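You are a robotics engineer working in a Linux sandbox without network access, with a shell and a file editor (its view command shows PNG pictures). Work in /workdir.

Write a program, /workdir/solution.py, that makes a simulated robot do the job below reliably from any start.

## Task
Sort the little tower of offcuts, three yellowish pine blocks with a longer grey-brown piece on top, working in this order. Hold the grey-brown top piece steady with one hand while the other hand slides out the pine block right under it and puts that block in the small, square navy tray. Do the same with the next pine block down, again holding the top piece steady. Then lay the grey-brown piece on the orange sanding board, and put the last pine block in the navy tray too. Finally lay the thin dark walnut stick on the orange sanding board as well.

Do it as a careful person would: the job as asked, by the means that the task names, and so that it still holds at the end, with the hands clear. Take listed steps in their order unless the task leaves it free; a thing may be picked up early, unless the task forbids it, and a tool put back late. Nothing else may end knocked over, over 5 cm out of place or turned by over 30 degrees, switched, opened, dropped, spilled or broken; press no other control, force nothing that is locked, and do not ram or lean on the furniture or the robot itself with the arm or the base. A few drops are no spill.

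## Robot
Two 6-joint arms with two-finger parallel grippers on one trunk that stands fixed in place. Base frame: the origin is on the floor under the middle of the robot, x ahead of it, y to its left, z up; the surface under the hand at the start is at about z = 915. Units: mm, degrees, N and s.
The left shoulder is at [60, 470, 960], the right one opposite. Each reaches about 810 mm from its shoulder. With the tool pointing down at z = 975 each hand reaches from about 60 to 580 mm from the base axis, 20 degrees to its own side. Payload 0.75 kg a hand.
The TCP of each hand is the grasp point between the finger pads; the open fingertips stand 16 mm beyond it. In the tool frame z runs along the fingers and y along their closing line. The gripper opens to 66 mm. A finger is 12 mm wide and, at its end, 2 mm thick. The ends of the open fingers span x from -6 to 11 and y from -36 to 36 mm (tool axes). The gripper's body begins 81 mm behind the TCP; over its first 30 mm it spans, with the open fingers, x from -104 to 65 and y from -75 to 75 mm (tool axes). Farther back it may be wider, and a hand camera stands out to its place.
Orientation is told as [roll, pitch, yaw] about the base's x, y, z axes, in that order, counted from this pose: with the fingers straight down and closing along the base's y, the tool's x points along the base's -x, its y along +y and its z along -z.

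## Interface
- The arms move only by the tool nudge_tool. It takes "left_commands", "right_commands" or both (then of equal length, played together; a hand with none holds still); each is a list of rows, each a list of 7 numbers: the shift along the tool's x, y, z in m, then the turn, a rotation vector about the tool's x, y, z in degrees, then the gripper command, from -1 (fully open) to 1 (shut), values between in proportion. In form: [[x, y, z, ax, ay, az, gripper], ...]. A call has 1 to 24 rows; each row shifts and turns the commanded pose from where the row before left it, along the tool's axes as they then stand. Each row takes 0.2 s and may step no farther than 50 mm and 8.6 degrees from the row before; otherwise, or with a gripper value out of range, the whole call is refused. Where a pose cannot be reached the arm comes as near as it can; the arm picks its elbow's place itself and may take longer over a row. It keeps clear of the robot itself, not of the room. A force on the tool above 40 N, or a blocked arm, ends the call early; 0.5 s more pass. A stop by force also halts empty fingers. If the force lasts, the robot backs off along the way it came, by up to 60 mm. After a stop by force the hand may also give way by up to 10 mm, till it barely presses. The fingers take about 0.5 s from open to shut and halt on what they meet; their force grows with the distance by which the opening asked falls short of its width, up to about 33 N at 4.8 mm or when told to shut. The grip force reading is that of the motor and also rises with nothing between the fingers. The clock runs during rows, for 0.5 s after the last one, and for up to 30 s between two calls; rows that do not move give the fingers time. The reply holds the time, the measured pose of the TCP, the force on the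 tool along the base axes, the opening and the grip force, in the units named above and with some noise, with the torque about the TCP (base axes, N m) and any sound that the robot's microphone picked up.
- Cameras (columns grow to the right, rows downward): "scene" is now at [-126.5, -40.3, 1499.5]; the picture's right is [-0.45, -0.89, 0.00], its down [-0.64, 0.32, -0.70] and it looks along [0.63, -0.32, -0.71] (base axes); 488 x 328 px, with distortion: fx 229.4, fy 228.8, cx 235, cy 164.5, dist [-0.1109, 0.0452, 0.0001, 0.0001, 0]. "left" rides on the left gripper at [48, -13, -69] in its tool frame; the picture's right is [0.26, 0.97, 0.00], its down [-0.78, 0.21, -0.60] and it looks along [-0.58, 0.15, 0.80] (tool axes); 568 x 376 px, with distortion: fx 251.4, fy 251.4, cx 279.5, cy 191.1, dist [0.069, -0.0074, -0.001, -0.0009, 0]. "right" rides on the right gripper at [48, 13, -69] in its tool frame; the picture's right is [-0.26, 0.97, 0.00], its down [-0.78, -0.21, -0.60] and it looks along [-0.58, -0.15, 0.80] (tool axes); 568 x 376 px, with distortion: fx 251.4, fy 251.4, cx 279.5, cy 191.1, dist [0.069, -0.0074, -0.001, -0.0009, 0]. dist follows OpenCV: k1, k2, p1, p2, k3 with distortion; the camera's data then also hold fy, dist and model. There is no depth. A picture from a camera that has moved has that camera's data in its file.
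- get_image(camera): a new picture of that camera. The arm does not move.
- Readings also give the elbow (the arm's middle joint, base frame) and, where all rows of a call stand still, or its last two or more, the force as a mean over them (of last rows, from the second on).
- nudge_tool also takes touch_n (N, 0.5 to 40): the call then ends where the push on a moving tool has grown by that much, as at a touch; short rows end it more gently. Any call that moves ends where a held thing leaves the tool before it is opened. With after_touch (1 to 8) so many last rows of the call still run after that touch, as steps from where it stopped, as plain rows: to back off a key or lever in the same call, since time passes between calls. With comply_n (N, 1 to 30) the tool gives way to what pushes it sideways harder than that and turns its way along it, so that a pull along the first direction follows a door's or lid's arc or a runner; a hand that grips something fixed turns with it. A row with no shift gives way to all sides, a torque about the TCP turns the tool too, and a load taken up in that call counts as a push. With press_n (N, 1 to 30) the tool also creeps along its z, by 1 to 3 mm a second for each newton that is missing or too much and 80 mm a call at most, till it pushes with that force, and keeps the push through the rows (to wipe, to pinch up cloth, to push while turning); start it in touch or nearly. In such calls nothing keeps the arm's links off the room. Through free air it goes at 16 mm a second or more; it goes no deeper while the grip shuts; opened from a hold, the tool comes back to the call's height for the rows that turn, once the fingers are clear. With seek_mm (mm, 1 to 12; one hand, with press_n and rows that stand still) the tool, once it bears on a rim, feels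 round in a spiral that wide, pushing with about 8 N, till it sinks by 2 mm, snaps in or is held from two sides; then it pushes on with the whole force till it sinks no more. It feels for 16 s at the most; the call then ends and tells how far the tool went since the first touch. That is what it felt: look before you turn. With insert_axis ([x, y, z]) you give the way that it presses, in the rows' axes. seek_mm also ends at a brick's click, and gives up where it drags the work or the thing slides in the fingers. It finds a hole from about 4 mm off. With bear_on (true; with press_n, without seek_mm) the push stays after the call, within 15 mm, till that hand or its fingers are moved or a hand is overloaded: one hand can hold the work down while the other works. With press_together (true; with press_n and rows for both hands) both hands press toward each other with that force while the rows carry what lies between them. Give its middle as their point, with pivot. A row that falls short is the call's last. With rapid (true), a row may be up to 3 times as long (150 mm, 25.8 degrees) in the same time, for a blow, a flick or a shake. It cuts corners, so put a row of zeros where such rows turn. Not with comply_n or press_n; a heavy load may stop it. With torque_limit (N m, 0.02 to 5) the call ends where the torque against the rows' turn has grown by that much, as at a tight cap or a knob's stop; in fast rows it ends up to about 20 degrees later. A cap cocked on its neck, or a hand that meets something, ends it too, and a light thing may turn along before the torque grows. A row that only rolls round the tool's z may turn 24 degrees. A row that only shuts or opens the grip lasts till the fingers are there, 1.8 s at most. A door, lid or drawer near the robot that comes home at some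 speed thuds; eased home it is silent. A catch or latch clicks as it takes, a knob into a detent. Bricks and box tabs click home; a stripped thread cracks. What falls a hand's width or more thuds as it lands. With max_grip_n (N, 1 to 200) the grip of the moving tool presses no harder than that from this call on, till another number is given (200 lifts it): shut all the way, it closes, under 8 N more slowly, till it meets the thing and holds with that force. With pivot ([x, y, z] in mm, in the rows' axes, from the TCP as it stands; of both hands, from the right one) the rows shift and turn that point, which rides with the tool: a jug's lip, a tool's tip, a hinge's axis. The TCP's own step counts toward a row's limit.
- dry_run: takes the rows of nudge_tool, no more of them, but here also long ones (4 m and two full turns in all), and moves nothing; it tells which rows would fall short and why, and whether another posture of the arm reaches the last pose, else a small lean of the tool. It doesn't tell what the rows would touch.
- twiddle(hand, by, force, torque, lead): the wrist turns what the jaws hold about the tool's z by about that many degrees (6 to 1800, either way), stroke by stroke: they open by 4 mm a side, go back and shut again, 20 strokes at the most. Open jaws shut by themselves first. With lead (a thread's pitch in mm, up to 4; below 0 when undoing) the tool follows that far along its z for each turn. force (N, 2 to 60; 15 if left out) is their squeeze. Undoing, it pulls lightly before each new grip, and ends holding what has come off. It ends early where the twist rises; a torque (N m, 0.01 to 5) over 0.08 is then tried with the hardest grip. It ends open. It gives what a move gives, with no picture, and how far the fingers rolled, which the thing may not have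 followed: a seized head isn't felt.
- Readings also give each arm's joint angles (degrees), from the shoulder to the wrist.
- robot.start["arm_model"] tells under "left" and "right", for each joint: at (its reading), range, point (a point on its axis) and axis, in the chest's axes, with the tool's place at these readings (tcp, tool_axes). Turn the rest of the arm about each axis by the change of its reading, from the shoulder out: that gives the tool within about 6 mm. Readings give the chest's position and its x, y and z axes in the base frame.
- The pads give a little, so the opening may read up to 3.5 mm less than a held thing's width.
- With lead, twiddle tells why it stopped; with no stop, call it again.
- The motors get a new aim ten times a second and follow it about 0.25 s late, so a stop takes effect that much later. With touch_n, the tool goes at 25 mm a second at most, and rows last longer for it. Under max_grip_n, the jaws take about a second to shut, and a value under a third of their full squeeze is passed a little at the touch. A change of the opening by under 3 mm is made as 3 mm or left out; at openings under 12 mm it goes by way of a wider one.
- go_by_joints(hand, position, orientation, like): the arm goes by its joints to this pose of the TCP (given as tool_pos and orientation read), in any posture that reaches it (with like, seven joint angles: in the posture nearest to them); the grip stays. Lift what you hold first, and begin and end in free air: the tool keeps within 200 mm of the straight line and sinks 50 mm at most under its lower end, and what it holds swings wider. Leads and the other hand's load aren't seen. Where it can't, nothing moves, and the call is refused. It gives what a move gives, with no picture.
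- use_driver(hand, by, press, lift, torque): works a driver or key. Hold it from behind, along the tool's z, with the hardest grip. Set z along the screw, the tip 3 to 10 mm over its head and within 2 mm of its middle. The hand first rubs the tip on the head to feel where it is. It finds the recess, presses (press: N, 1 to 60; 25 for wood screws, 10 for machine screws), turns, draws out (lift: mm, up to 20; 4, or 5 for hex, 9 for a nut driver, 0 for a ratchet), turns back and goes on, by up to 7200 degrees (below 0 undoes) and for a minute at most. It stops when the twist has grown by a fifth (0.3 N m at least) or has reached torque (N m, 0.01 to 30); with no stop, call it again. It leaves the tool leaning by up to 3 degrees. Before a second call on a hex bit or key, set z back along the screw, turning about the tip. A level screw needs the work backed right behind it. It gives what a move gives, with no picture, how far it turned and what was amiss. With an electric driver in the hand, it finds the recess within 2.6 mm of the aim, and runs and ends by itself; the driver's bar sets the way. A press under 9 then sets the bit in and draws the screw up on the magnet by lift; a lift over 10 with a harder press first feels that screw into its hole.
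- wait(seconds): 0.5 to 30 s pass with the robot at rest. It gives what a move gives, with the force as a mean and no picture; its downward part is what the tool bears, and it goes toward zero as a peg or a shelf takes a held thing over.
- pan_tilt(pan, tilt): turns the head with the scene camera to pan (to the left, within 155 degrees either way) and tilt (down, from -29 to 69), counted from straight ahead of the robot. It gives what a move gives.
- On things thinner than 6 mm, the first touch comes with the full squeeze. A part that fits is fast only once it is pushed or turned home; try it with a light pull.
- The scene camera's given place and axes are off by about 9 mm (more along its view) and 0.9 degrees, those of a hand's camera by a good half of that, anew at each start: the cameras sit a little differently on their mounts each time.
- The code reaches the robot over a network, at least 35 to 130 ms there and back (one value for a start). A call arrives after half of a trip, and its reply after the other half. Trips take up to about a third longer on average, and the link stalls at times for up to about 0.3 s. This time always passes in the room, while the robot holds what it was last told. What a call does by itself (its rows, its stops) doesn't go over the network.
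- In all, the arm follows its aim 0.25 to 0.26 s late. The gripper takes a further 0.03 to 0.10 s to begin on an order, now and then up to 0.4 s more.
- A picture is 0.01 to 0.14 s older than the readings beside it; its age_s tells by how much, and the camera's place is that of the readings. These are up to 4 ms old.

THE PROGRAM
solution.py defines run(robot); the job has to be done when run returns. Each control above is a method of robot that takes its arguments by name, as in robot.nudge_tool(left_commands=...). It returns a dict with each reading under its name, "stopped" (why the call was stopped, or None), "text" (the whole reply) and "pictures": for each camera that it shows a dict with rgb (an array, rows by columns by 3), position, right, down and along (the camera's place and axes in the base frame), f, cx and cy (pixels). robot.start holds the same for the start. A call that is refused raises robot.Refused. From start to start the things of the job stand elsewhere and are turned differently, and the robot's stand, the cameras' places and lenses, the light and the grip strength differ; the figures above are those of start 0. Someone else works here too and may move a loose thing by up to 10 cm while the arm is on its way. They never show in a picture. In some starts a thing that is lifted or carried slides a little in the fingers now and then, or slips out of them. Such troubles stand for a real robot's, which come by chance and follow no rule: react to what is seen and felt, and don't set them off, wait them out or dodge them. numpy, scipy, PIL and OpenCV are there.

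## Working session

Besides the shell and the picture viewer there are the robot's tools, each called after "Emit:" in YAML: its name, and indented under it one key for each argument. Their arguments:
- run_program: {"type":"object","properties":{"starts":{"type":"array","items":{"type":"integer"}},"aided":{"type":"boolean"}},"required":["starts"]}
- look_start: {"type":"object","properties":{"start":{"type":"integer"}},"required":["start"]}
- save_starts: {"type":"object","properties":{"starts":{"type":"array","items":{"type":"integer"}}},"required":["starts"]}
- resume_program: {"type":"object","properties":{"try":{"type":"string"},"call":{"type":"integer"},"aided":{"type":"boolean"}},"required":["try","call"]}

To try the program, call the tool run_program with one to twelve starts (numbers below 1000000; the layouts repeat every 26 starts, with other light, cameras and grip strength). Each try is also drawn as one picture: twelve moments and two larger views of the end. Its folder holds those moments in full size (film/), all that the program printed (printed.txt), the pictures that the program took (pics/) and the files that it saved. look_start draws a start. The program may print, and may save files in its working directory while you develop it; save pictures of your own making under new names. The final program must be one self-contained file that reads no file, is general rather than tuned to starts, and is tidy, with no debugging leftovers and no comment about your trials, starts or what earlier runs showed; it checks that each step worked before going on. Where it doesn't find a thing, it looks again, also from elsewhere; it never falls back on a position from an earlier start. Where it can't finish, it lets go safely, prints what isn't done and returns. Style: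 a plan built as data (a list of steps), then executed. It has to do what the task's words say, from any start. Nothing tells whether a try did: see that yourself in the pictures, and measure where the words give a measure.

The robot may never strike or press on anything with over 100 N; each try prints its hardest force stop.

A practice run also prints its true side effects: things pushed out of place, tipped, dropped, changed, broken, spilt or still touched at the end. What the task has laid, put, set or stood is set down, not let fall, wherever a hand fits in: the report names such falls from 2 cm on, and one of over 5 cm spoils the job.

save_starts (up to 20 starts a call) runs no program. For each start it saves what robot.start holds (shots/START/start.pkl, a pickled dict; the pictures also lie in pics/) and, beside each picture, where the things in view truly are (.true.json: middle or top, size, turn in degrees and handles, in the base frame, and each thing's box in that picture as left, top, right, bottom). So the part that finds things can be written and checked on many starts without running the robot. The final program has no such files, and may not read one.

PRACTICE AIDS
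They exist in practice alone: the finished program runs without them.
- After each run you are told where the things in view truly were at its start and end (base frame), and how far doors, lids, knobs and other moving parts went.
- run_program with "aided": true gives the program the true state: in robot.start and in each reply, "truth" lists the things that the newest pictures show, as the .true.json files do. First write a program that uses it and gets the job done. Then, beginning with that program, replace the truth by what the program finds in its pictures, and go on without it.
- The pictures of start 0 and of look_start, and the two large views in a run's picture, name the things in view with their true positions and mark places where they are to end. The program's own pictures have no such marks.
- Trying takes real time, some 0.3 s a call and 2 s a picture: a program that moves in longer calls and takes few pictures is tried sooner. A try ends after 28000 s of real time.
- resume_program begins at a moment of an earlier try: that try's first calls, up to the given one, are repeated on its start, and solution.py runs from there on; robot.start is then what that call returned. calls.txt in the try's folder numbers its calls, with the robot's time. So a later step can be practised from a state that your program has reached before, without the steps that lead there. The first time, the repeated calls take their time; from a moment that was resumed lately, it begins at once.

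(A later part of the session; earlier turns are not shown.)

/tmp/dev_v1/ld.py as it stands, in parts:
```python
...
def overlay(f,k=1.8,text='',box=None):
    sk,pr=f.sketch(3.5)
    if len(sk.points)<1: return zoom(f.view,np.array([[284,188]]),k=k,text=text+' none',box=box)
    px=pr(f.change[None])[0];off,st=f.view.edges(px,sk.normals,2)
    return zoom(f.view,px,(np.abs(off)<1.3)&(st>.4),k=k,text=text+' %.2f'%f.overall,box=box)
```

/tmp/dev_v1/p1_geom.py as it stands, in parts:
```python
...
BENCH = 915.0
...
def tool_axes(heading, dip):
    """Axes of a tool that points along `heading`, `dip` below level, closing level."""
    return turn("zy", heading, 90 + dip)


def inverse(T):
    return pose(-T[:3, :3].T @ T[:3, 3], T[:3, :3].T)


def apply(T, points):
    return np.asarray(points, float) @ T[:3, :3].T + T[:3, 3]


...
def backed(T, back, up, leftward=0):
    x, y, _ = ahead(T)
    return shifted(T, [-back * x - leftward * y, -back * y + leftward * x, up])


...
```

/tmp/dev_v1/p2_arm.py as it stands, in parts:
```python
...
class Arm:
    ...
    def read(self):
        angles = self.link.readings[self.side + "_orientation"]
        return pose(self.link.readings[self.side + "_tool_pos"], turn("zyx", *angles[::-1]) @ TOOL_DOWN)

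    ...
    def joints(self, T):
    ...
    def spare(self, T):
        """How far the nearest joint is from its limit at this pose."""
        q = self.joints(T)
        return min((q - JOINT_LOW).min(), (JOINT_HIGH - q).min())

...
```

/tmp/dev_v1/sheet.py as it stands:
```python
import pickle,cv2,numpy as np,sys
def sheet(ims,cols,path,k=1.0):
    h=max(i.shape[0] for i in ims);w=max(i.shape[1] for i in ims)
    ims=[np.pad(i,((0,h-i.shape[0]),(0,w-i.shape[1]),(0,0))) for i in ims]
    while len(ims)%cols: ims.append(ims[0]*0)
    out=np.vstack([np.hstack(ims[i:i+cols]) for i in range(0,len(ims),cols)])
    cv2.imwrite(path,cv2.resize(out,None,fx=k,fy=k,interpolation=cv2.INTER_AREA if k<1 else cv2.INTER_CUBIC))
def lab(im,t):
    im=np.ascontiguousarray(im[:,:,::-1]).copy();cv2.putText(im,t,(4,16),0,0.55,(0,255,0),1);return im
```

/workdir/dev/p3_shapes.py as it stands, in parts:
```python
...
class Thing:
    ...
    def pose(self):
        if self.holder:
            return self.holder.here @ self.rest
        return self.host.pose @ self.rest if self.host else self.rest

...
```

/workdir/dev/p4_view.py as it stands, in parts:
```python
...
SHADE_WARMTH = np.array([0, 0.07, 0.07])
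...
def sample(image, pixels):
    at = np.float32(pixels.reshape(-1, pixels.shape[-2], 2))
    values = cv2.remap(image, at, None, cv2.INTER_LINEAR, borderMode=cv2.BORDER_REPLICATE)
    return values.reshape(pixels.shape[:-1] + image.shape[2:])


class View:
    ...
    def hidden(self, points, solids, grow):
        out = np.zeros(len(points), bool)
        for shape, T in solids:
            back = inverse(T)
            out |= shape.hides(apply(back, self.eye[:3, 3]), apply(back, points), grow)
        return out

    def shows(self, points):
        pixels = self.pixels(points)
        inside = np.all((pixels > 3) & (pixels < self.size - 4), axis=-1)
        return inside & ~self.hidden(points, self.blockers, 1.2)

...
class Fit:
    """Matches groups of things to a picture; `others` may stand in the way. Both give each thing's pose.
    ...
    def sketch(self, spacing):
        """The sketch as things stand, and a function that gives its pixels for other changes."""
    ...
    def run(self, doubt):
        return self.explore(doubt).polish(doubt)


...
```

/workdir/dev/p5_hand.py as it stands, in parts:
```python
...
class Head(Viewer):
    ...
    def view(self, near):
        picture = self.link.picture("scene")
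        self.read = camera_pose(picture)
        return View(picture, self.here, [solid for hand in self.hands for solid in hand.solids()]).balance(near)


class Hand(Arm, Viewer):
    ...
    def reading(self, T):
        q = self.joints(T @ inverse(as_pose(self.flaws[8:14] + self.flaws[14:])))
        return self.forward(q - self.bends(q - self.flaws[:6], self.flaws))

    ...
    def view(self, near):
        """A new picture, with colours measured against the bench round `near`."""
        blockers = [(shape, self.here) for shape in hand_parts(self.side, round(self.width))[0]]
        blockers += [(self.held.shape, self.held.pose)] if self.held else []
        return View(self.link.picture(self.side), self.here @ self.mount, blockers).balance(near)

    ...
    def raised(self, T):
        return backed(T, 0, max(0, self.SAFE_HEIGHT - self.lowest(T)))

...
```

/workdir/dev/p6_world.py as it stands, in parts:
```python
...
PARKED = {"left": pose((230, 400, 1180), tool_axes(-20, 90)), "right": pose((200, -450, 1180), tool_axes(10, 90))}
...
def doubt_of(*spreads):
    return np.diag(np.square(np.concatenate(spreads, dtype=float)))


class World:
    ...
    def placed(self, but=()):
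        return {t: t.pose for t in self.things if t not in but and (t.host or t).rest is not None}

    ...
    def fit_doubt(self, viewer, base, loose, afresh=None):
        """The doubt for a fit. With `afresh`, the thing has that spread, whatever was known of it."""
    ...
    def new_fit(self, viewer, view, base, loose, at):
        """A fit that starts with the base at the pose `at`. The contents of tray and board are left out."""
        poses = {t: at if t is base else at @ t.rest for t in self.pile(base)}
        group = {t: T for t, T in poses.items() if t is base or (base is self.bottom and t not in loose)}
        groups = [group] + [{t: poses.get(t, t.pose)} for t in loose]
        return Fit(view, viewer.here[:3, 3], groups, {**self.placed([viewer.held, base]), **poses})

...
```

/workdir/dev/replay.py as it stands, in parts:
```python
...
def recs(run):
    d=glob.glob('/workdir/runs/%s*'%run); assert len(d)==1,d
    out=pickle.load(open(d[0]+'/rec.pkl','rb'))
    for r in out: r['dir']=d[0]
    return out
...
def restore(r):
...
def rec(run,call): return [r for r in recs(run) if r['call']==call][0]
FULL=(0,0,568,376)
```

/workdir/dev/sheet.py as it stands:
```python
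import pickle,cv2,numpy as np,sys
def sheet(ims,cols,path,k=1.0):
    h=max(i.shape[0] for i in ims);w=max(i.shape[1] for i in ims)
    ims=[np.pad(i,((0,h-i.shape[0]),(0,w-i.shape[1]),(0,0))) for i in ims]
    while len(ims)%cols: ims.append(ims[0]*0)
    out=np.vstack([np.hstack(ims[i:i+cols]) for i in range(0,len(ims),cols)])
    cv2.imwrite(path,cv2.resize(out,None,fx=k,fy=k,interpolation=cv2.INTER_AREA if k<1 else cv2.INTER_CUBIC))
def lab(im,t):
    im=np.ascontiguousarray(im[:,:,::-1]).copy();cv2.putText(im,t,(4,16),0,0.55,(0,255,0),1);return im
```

View /workdir/v/s.png

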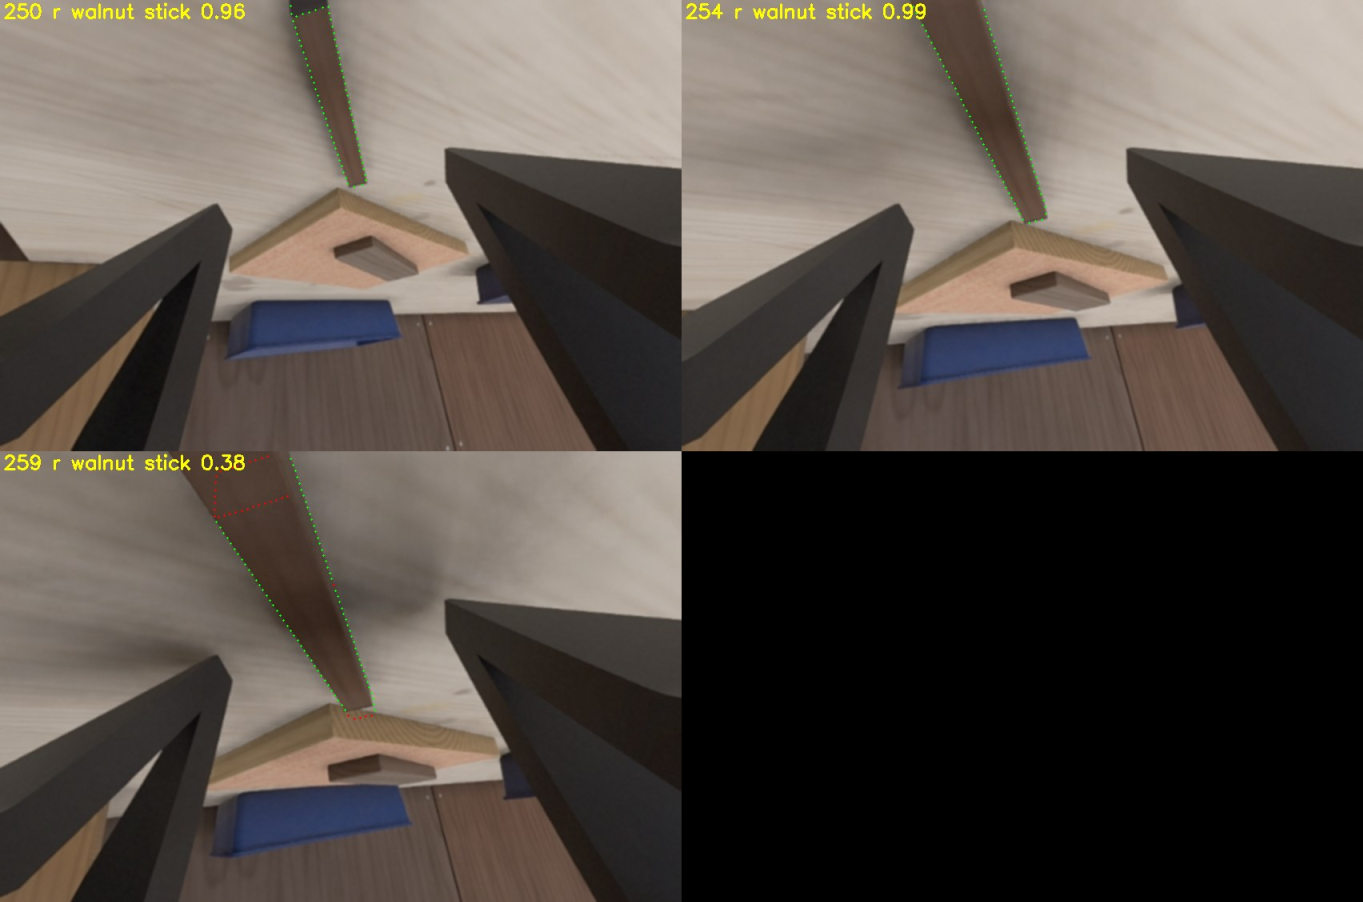

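View /workdir/runs/012_start2/film.png

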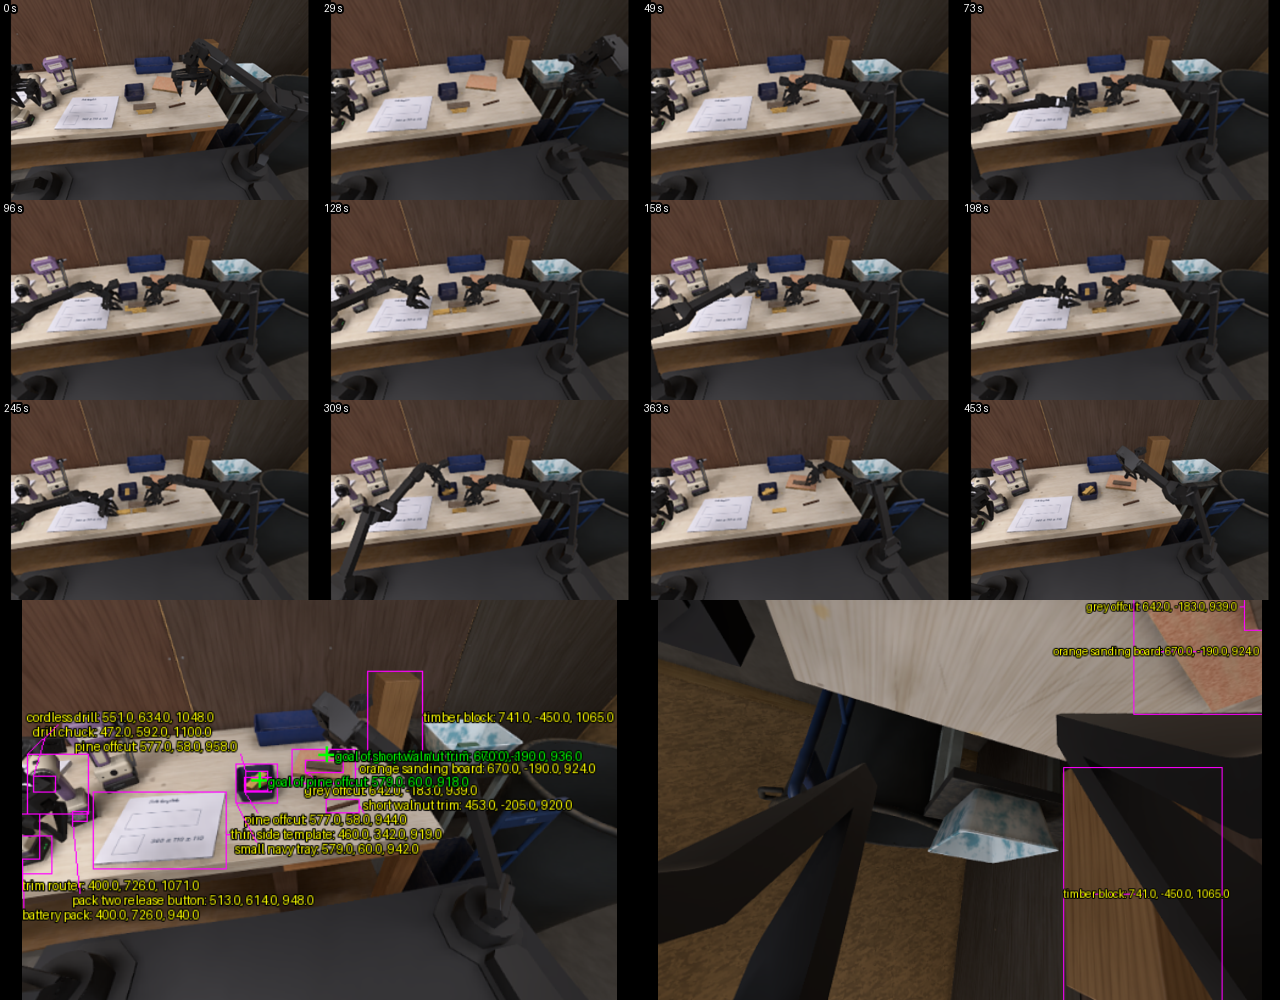

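```bash
cd /workdir; cat > /tmp/a.py <<'E'
exec(open('/workdir/dev/replay.py').read())
r=recs('012_start2')[-1]
j,h,t,l=restore(r)
T=pose((460.2,-203,934.2),tool_axes(-76.9,45))
h=j.right
for G in (T,backed(T,45,65),h.raised(backed(T,45,65)),PARKED['right']):
    print(h.joints(G).round(1),h.joints(h.reading(G)).round(1),h.spare(h.reading(G)))
J=pickle.load(open(r['dir']+'/joints.pkl','rb'))
print(J[-1]); 
r=rec('012_start1',259); j,h,t,l=restore(r)
v=j.view(h,t.place); f=j.new_fit(h,v,t,{},t.pose).run(j.fit_doubt(h,t,{})); print(f.overall,f.change)
sk,pr=f.sketch(3.5); print((sk.inner==sk.outer).sum(),len(sk.points))
import pprint; 
S=pickle.load(open('/workdir/shots/0/start.pkl','rb')); pprint.pprint([ (q['range'],q['at']) for q in S['arm_model']['right']['joints']] if 'joints' in S['arm_model']['right'] else S['arm_model']['right'])
E
OMP_NUM_THREADS=1 python /tmp/a.py; grep -n "def overlay" -A14 dev/ld.py; head -5 dev/ld.py
```

```text
[ 47.7  44.3  56.6 -37.1 105.1 123.2] [ 47.9  44.4  56.8 -35.8 105.4 124.9] 17.629538480124353
[ 51.4  54.5  25.  -42.1 124.1 111.3] [ 51.6  54.2  25.8 -40.7 124.2 113.3] -2.1781172277490413
[ 51.4  59.6  11.3 -46.6 130.2 103.9] [ 51.6  59.7  11.4 -45.4 130.6 105.5] -16.63762032466579
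[  8.1 -35.2  97.3   0.  117.9  -1.9] [  8.1 -35.6  97.5   1.1 117.9  -0.5] 5.086772584586626
{'call': 276, 'side': 'right', 'q': array([ 41.5,  35.9,  34.8, -33.9, 125.7,  82.7]), 'aim': array([ 51.9,  57. ,  14.9, -44.6, 129.4, 107.8]), 'way': array([0., 0., 0., 0., 0., 0.]), 'learned': array([[ 0.1, -0. , -0.1, -0.1,  0. ,  0.1],
       [ 0.1, -0.2, -0.2, -0.1,  0. ,  0. ]]), 'rows': 21, 'held': False, 'both': {'left': [22.3, -27.3, 0.0, 92.3, -1.5, 117.1, 3.0], 'right': [41.5, 35.9, 0.0, 35.1, -33.8, 125.5, 82.7]}}
0.5490456473545555 [ 0.2 -0.  -0.4  0.1 -0.  -0.   0.1 -0.2  0.   0.   0.   0. ]
62 198
{'at': [48.83, -3.75, 0.0, 75.52, 0.07, 108.72, 48.81],
 'axis': [[0.0, 0.0, 1.0],
          [-0.7527, 0.6584, 0.0],
          [0.0, 0.0, 0.0],
          [-0.7527, 0.6584, 0.0],
          [0.6253, 0.7149, 0.3129],
          [-0.753, 0.6581, 0.0012],
          [-0.0064, -0.0056, -1.0]],
 'point': [[60.0, -470.0, -48.0],
           [60.0, -470.0, 0.0],
           [60.0, -470.0, 0.0],
           [86.2, -440.0, 303.3],
           [211.3, -297.1, 365.8],
           [273.8, -225.6, 397.1],
           [273.1, -226.2, 292.4]],
 'range': [[-175.0, 175.0],
           [-104.0, 70.0],
           [0.0, 0.0],
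           [2.0, 178.0],
           [-175.0, 175.0],
           [-105.0, 126.0],
           [-175.0, 175.0]],
 'slides': [False, False, False, False, False, False, False],
 'tcp': [272.6, -226.7, 197.4],
 'tool_axes': [[-1.0, 0.0002, 0.0056],
               [0.0001, 1.0, -0.0056],
               [-0.0056, -0.0056, -1.0]]}
24:def overlay(f,k=1.8,text='',box=None):
25-    sk,pr=f.sketch(3.5)
26-    if len(sk.points)<1: return zoom(f.view,np.array([[284,188]]),k=k,text=text+' none',box=box)
27-    px=pr(f.change[None])[0];off,st=f.view.edges(px,sk.normals,2)
28-    return zoom(f.view,px,(np.abs(off)<1.3)&(st>.4),k=k,text=text+' %.2f'%f.overall,box=box)
import sys,pickle,glob,os
sys.path.insert(0,'/workdir/dev')
from sheet import *
for f in sorted(glob.glob('/workdir/dev/p[0-9]*_*.py')): exec(compile(open(f).read(),f,'exec'))
np.set_printoptions(precision=1,suppress=True,linewidth=200)
```

```bash
cd /workdir; grep -h "held" runs/012_start*/log.txt | awk '{$1="";$2="";print}' | cut -c1-120 | grep -v "moved \[0. 0. 0.\] \[0. 0. 0.\]" | awk 'NR%3==0' | head -30; grep -h " look " runs/012_start*/log.txt | grep -o "look . [a-z -]* n[0-9]* q[0-9.]*" | awk '{q=substr($NF,2); k=$2" "$3; n[k]++; s[k]+=q; if(!(k in m)||q<m[k])m[k]=q} END{for(k in n) print k,n[k],s[k]/n[k],m[k]}'; grep -h "touch_down" runs/012_start*/log.txt | cut -c1-100 | head -30
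```

```text
  held top pine block ['0.78'] moved [-0.4 -0. 0.4] [-0.1 0.3 0.1] w 29.0
  held middle pine block ['0.70'] moved [-0.3 -0.1 0.1] [-0.2 0.2 -0. ] w 29.0
  held top pine block ['0.72'] moved [-0.2 0. 0.5] [0.1 0. 0.5] w 28.9
  held middle pine block ['0.74'] moved [-0. -0. 0.5] [-0. -0. 0.1] w 28.9
  held top pine block ['0.85'] moved [ 0. -0.1 0.3] [-0.2 0.5 -0.1] w 28.8
  held middle pine block ['0.82'] moved [-0.5 -0.2 0.5] [-0.3 0. -0.2] w 28.8
  held grey-brown piece ['0.68'] moved [ 0.1 0.3 -0.1] [ 0.5 -1. -0.8] w 38.9
  held grey-brown piece ['0.69'] moved [ 0. -0. 0.1] [0. 0. 0.] w 39.0
  held top pine block ['0.70'] moved [-0.1 -0. 0.1] [-0.1 0.1 -0. ] w 29.0
  held middle pine block ['0.72'] moved [-0. -0.1 0.2] [-0. -0.5 0.3] w 29.0
  held grey-brown piece ['0.77'] moved [0.2 0. 0.1] [-0.3 0. -0. ] w 39.0
r walnut 8 0.77875 0.57
l top 39 0.867949 0.71
r bottom 10 0.917 0.76
r sanding 19 0.894211 0.61
l navy 40 0.8725 0.56
r grey-brown 13 0.803077 0.73
l bottom 24 0.873333 0.76
l middle 36 0.851944 0.73
[70 102s]   touch_down   above goal [ 0.  -2.   1.9] beyond 5.0
[101 150s]   touch_down   above goal [ 1.3  0.6 -0.5] beyond 5.0
[147 214s]   touch_down   above goal [ 1.5 -1.7  1.3] beyond 5.0
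[179 258s]   touch_down   above goal [ 1.5 -1.6 -1.4] beyond 5.0
[201 293s]   touch_down   above goal [ 0.9  0.9 -2.2] beyond 5.0
[237 346s]   touch_down   above goal [ 1.1 -0.8 -1.4] beyond 5.0
[77 114s]   touch_down   above goal [ 2.3 -0.4  0.7] beyond 5.0
[109 174s]   touch_down   above goal [ 0.1  0.5 -6.4] beyond 5.0
[155 243s]   touch_down   above goal [ 0.6 -3.   1.5] beyond 5.0
[188 302s]   touch_down   above goal [-0.7 -2.1  1.8] beyond -1.0
[227 363s]   touch_down   above goal [-0.2 -0.7 -1.1] beyond 5.0
[266 425s]   touch_down   above goal [ 1.9 -1.6  1.4] beyond 5.0
[89 121s]   touch_down   above goal [-0.3 -0.7  2.2] beyond 5.0
[122 172s]   touch_down   above goal [ 0.5  1.6 -0.8] beyond 5.0
[172 240s]   touch_down   above goal [ 1.  -1.7  2.1] beyond 5.0
[204 284s]   touch_down   above goal [ 0.7 -0.7 -1.2] beyond 5.0
[228 322s]   touch_down   above goal [ 1.5  0.5 -0.5] beyond 5.0
[266 378s]   touch_down   above goal [ 2.1 -1.1 -1.2] beyond 5.0
[302 449s]   touch_down   above goal [0.7 1.6 2.1] beyond 5.0
[82 114s]   touch_down   above goal [ 1.1 -1.5  0.8] beyond 5.0
[127 188s]   touch_down   above goal [3.  0.9 5.8] beyond 5.0
[184 264s]   touch_down   above goal [ 1.2 -1.2  0.7] beyond 5.0
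[221 325s]   touch_down   above goal [0.1 1.  0. ] beyond -1.0
[244 363s]   touch_down   above goal [0.8 0.6 0.9] beyond 5.0
[283 423s]   touch_down   above goal [ 1.6 -1.  -1.1] beyond 5.0
[321 484s]   touch_down   above goal [0.7 0.3 1.6] beyond 5.0
```

```bash
cd /workdir; cat > /tmp/a.py <<'E'
exec(open('/workdir/dev/replay.py').read())
ims=[]
for run,names in (('012_start1',('top','bot','gre')),('012_start7',('mid','gre','wal')),('012_start8',('wal','gre','top'))):
  R=recs(run)
  for n in names:
    rs=[r for r in R if (r['state']['hands'][r['side']][3] or '').startswith(n)]
    r=rs[-1]; j,h,t,l=restore(r); v=h.view(t.place); v.blockers=v.blockers[:-1]; held=h.held
    f=Fit(v,held.place,[{held:held.pose}],{}).run(doubt_of(np.zeros(6),(2,0.7,1.5,1,2,1)))
    print(run,n,f.overall,f.change[6:],f.shown[held])
    ims.append(overlay(f,k=0.9,text=n,box=FULL))
sheet(ims,3,'/workdir/v/s.png',1)
E
OMP_NUM_THREADS=1 python /tmp/a.py
```

```text
012_start1 top 0.7825998989598577 [-0.4 -0.   0.4 -0.1  0.3  0.1] 177
012_start1 bot 0.6327826291306359 [-0.3 -0.1  0.1  0.1  0.4  0.1] 164
012_start1 gre 0.5917471272589493 [ 0.2  0.1 -0.9  0.  -4.9 -0.2] 204
012_start7 mid 0.7271642877717762 [-0.2 -0.   0.1  0.   0.1  0. ] 176
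012_start7 gre 0.6066678170536448 [-0.   0.1 -0.1  0.1 -0.  -0.1] 194
012_start7 wal 0.5027173211496866 [-1.9  0.5  0.2 -0.1 -0.1 -0.5] 146
012_start8 wal 0.6255295305219316 [-0.1 -0.1 -0.3  0.1  0.5 -0.2] 112
012_start8 gre 0.7650062973191772 [ 0.2  0.   0.1 -0.3  0.  -0.1] 169
012_start8 top 0.7003650151221013 [-0.1 -0.   0.1 -0.1  0.1 -0. ] 185
```

View /workdir/v/s.png

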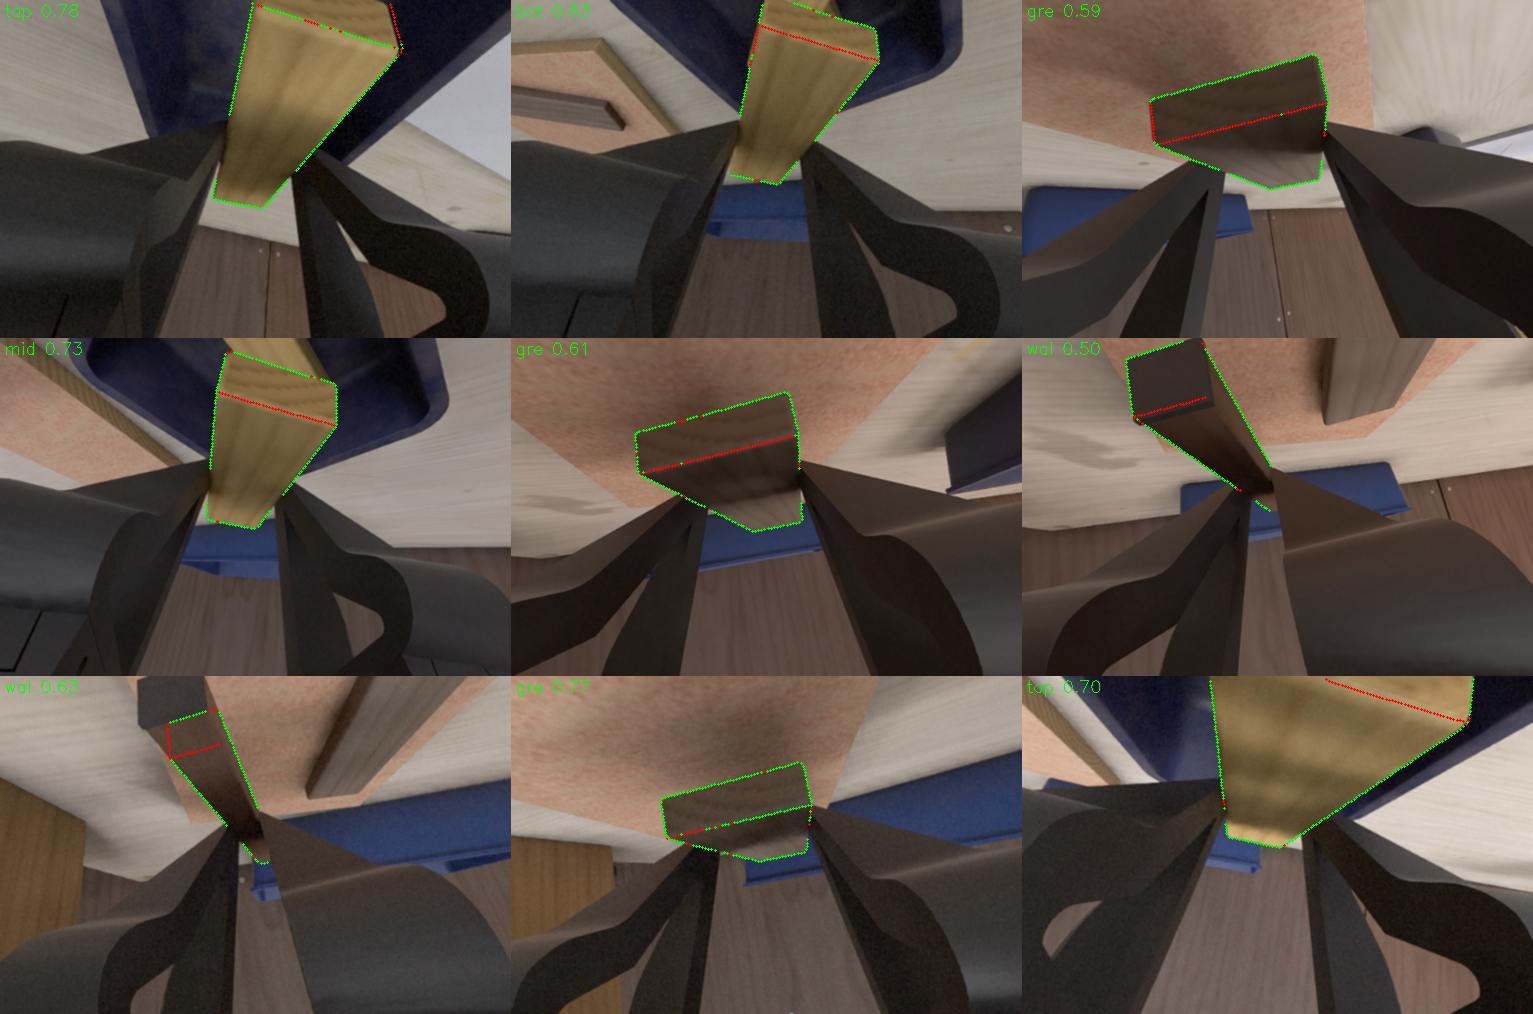

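```bash
cd /workdir; cat > /tmp/a.py <<'E'
exec(open('/workdir/dev/replay.py').read())
np.set_printoptions(precision=2)
def tones(v,near):
    grid = np.mgrid[-250:251:10, -250:251:10].reshape(2, -1).T + near[:2]
    points = np.c_[grid, np.full(len(grid), BENCH)]
    pixels = v.pixels(points[v.shows(points)])
    colours = sample(v.rgb, pixels[None])[0]
    colours = colours[colours.sum(axis=1) >= np.percentile(colours.sum(axis=1), 55)]
    hue = np.log(colours[:, 0] + 3) - np.log(colours[:, 2] + 3)
    bench = np.median(colours[np.abs(hue - np.percentile(hue, 55, method="nearest")) < 0.05], axis=0)
    red, green, blue = np.moveaxis(np.log((v.rgb + 3) / (bench + 3)), -1, 0)
    return np.float32(np.stack([green, red - green, green - blue], axis=-1) + green[..., None] * SHADE_WARMTH)
for run in ('012_start1','012_start7','012_start8'):
  for r in recs(run):
    if r['thing'].startswith('wal') or (r['state']['hands']['right'][3] or '').startswith('wal'):
      j,h,t,l=restore(r); v=h.view(t.place); v.blockers=v.blockers[:4]; s=j.stick; T=s.pose
      eye=apply(inverse(T),v.eye[:3,3]); sg=np.sign(eye[0])
      out=[]
      for p in ([sg*55,0,0],[sg*45,0,5],[0,0,5],[-sg*30,0,5]):
        P=apply(T,[p])
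        out.append(sample(tones(v,t.place),v.pixels(P)[None])[0][0] if v.shows(P)[0] else None)
      print(run,r['call'],*out)
E
OMP_NUM_THREADS=1 python /tmp/a.py
```

```text
012_start1 250 None [-1.22  0.16  0.03] [-1.13  0.17  0.07] [-1.11  0.19  0.09]
012_start1 254 None [-1.26  0.16  0.  ] [-1.3   0.18  0.06] [-1.1   0.17  0.07]
012_start1 259 None [-1.09 -0.04 -0.08] [-1.4   0.   -0.02] [-1.02 -0.01 -0.03]
012_start7 279 None None [-1.15  0.16  0.06] [-1.15  0.17  0.09]
012_start7 283 None [-1.48  0.17  0.06] [-1.15  0.17  0.06] [-1.15  0.17  0.08]
012_start7 287 [-1.93 -0.09 -0.15] [-1.44  0.12  0.03] [-1.11  0.14  0.04] [-1.08  0.15  0.04]
012_start7 294 [-1.86 -0.02 -0.11] [-2.42  0.25  0.22] [-2.76  0.24  0.13] None
012_start7 297 [-1.85 -0.02 -0.12] [-2.35  0.23  0.14] [-2.79  0.28  0.04] None
012_start8 297 [-1.68 -0.05 -0.18] [-1.07  0.13 -0.  ] [-1.03  0.15  0.01] [-0.96  0.13  0.04]
012_start8 301 [-1.74 -0.04 -0.16] [-1.12  0.12 -0.02] [-1.07  0.1   0.02] [-1.11  0.16  0.07]
012_start8 305 [-1.69 -0.1  -0.12] [-1.16  0.14 -0.04] [-1.19  0.12  0.01] [-1.06  0.13  0.01]
012_start8 312 [-1.29 -0.08 -0.19] [-1.1   0.14  0.02] [-2.76  0.21 -0.16] [-1.22  0.21  0.07]
012_start8 315 [-1.19  0.17  0.09] [-1.42  0.18  0.08] [-2.91  0.29 -0.  ] [-1.17  0.18  0.14]
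```

```bash
cd /workdir; cat > /tmp/a.py <<'E'
exec(open('/workdir/dev/replay.py').read())
np.set_printoptions(precision=2)
def bench(v,near,solids):
    grid = np.mgrid[-250:251:10, -250:251:10].reshape(2, -1).T + near[:2]
    points = np.c_[grid, np.full(len(grid), BENCH)]
    ok=v.shows(points)&~v.hidden(points,solids,4)
    pixels = v.pixels(points[ok])
    colours = sample(v.rgb, pixels[None])[0]
    colours = colours[colours.sum(axis=1) >= np.percentile(colours.sum(axis=1), 55)]
    hue = np.log(colours[:, 0] + 3) - np.log(colours[:, 2] + 3)
    b = np.log(np.median(colours[np.abs(hue - np.percentile(hue, 55, method="nearest")) < 0.05], axis=0)+3)
    return np.array([b[1],b[0]-b[1],b[1]-b[2]])
for run in ('012_start1','012_start7','012_start8','012_start2'):
  o={'left':[],'right':[]}
  for r in recs(run):
      j,h,t,l=restore(r); v=h.view(t.place)
      o[r['side']].append(np.r_[bench(v,t.place,[]),bench(v,t.place,[(x.shape,T) for x,T in j.placed().items()])])
  for s in o:
    a=np.array(o[s]); print(run,s,len(a),'\n med',np.median(a,0),'\n min',a.min(0),'\n max',a.max(0))
E
OMP_NUM_THREADS=1 python /tmp/a.py
```

```text
012_start1 left 34 
 med [4.86 0.06 0.11 4.92 0.06 0.1 ] 
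 min [ 4.52 -0.   -0.05  4.78 -0.   -0.05] 
 max [5.02 0.09 0.12 5.28 0.07 0.12]
012_start1 right 11 
 med [4.99 0.08 0.09 5.06 0.08 0.09] 
 min [4.42 0.08 0.08 4.92 0.08 0.08] 
 max [5.12 0.3  0.23 5.14 0.09 0.1 ]
012_start7 left 35 
 med [4.88 0.07 0.07 4.97 0.07 0.06] 
 min [ 4.65  0.01 -0.08  4.77  0.01 -0.08] 
 max [5.03 0.09 0.09 5.2  0.08 0.08]
012_start7 right 15 
 med [4.94 0.14 0.13 4.96 0.14 0.13] 
 min [4.82 0.13 0.12 4.85 0.13 0.12] 
 max [5.19 0.17 0.17 5.2  0.17 0.17]
012_start8 left 35 
 med [5.13 0.07 0.08 5.19 0.07 0.07] 
 min [4.98 0.06 0.06 5.06 0.06 0.06] 
 max [5.27 0.09 0.1  5.4  0.08 0.08]
012_start8 right 15 
 med [5.04 0.08 0.1  5.06 0.08 0.1 ] 
 min [4.71 0.07 0.08 4.83 0.07 0.08] 
 max [5.21 0.25 0.16 5.21 0.09 0.12]
012_start2 left 35 
 med [5.02 0.09 0.1  5.04 0.09 0.09] 
 min [ 4.7   0.09  0.08  4.87  0.04 -0.05] 
 max [5.24 0.11 0.11 5.37 0.1  0.1 ]
012_start2 right 10 
 med [5.07 0.07 0.06 5.11 0.07 0.06] 
 min [5.   0.07 0.05 5.03 0.06 0.06] 
 max [5.29 0.07 0.07 5.31 0.07 0.07]
```

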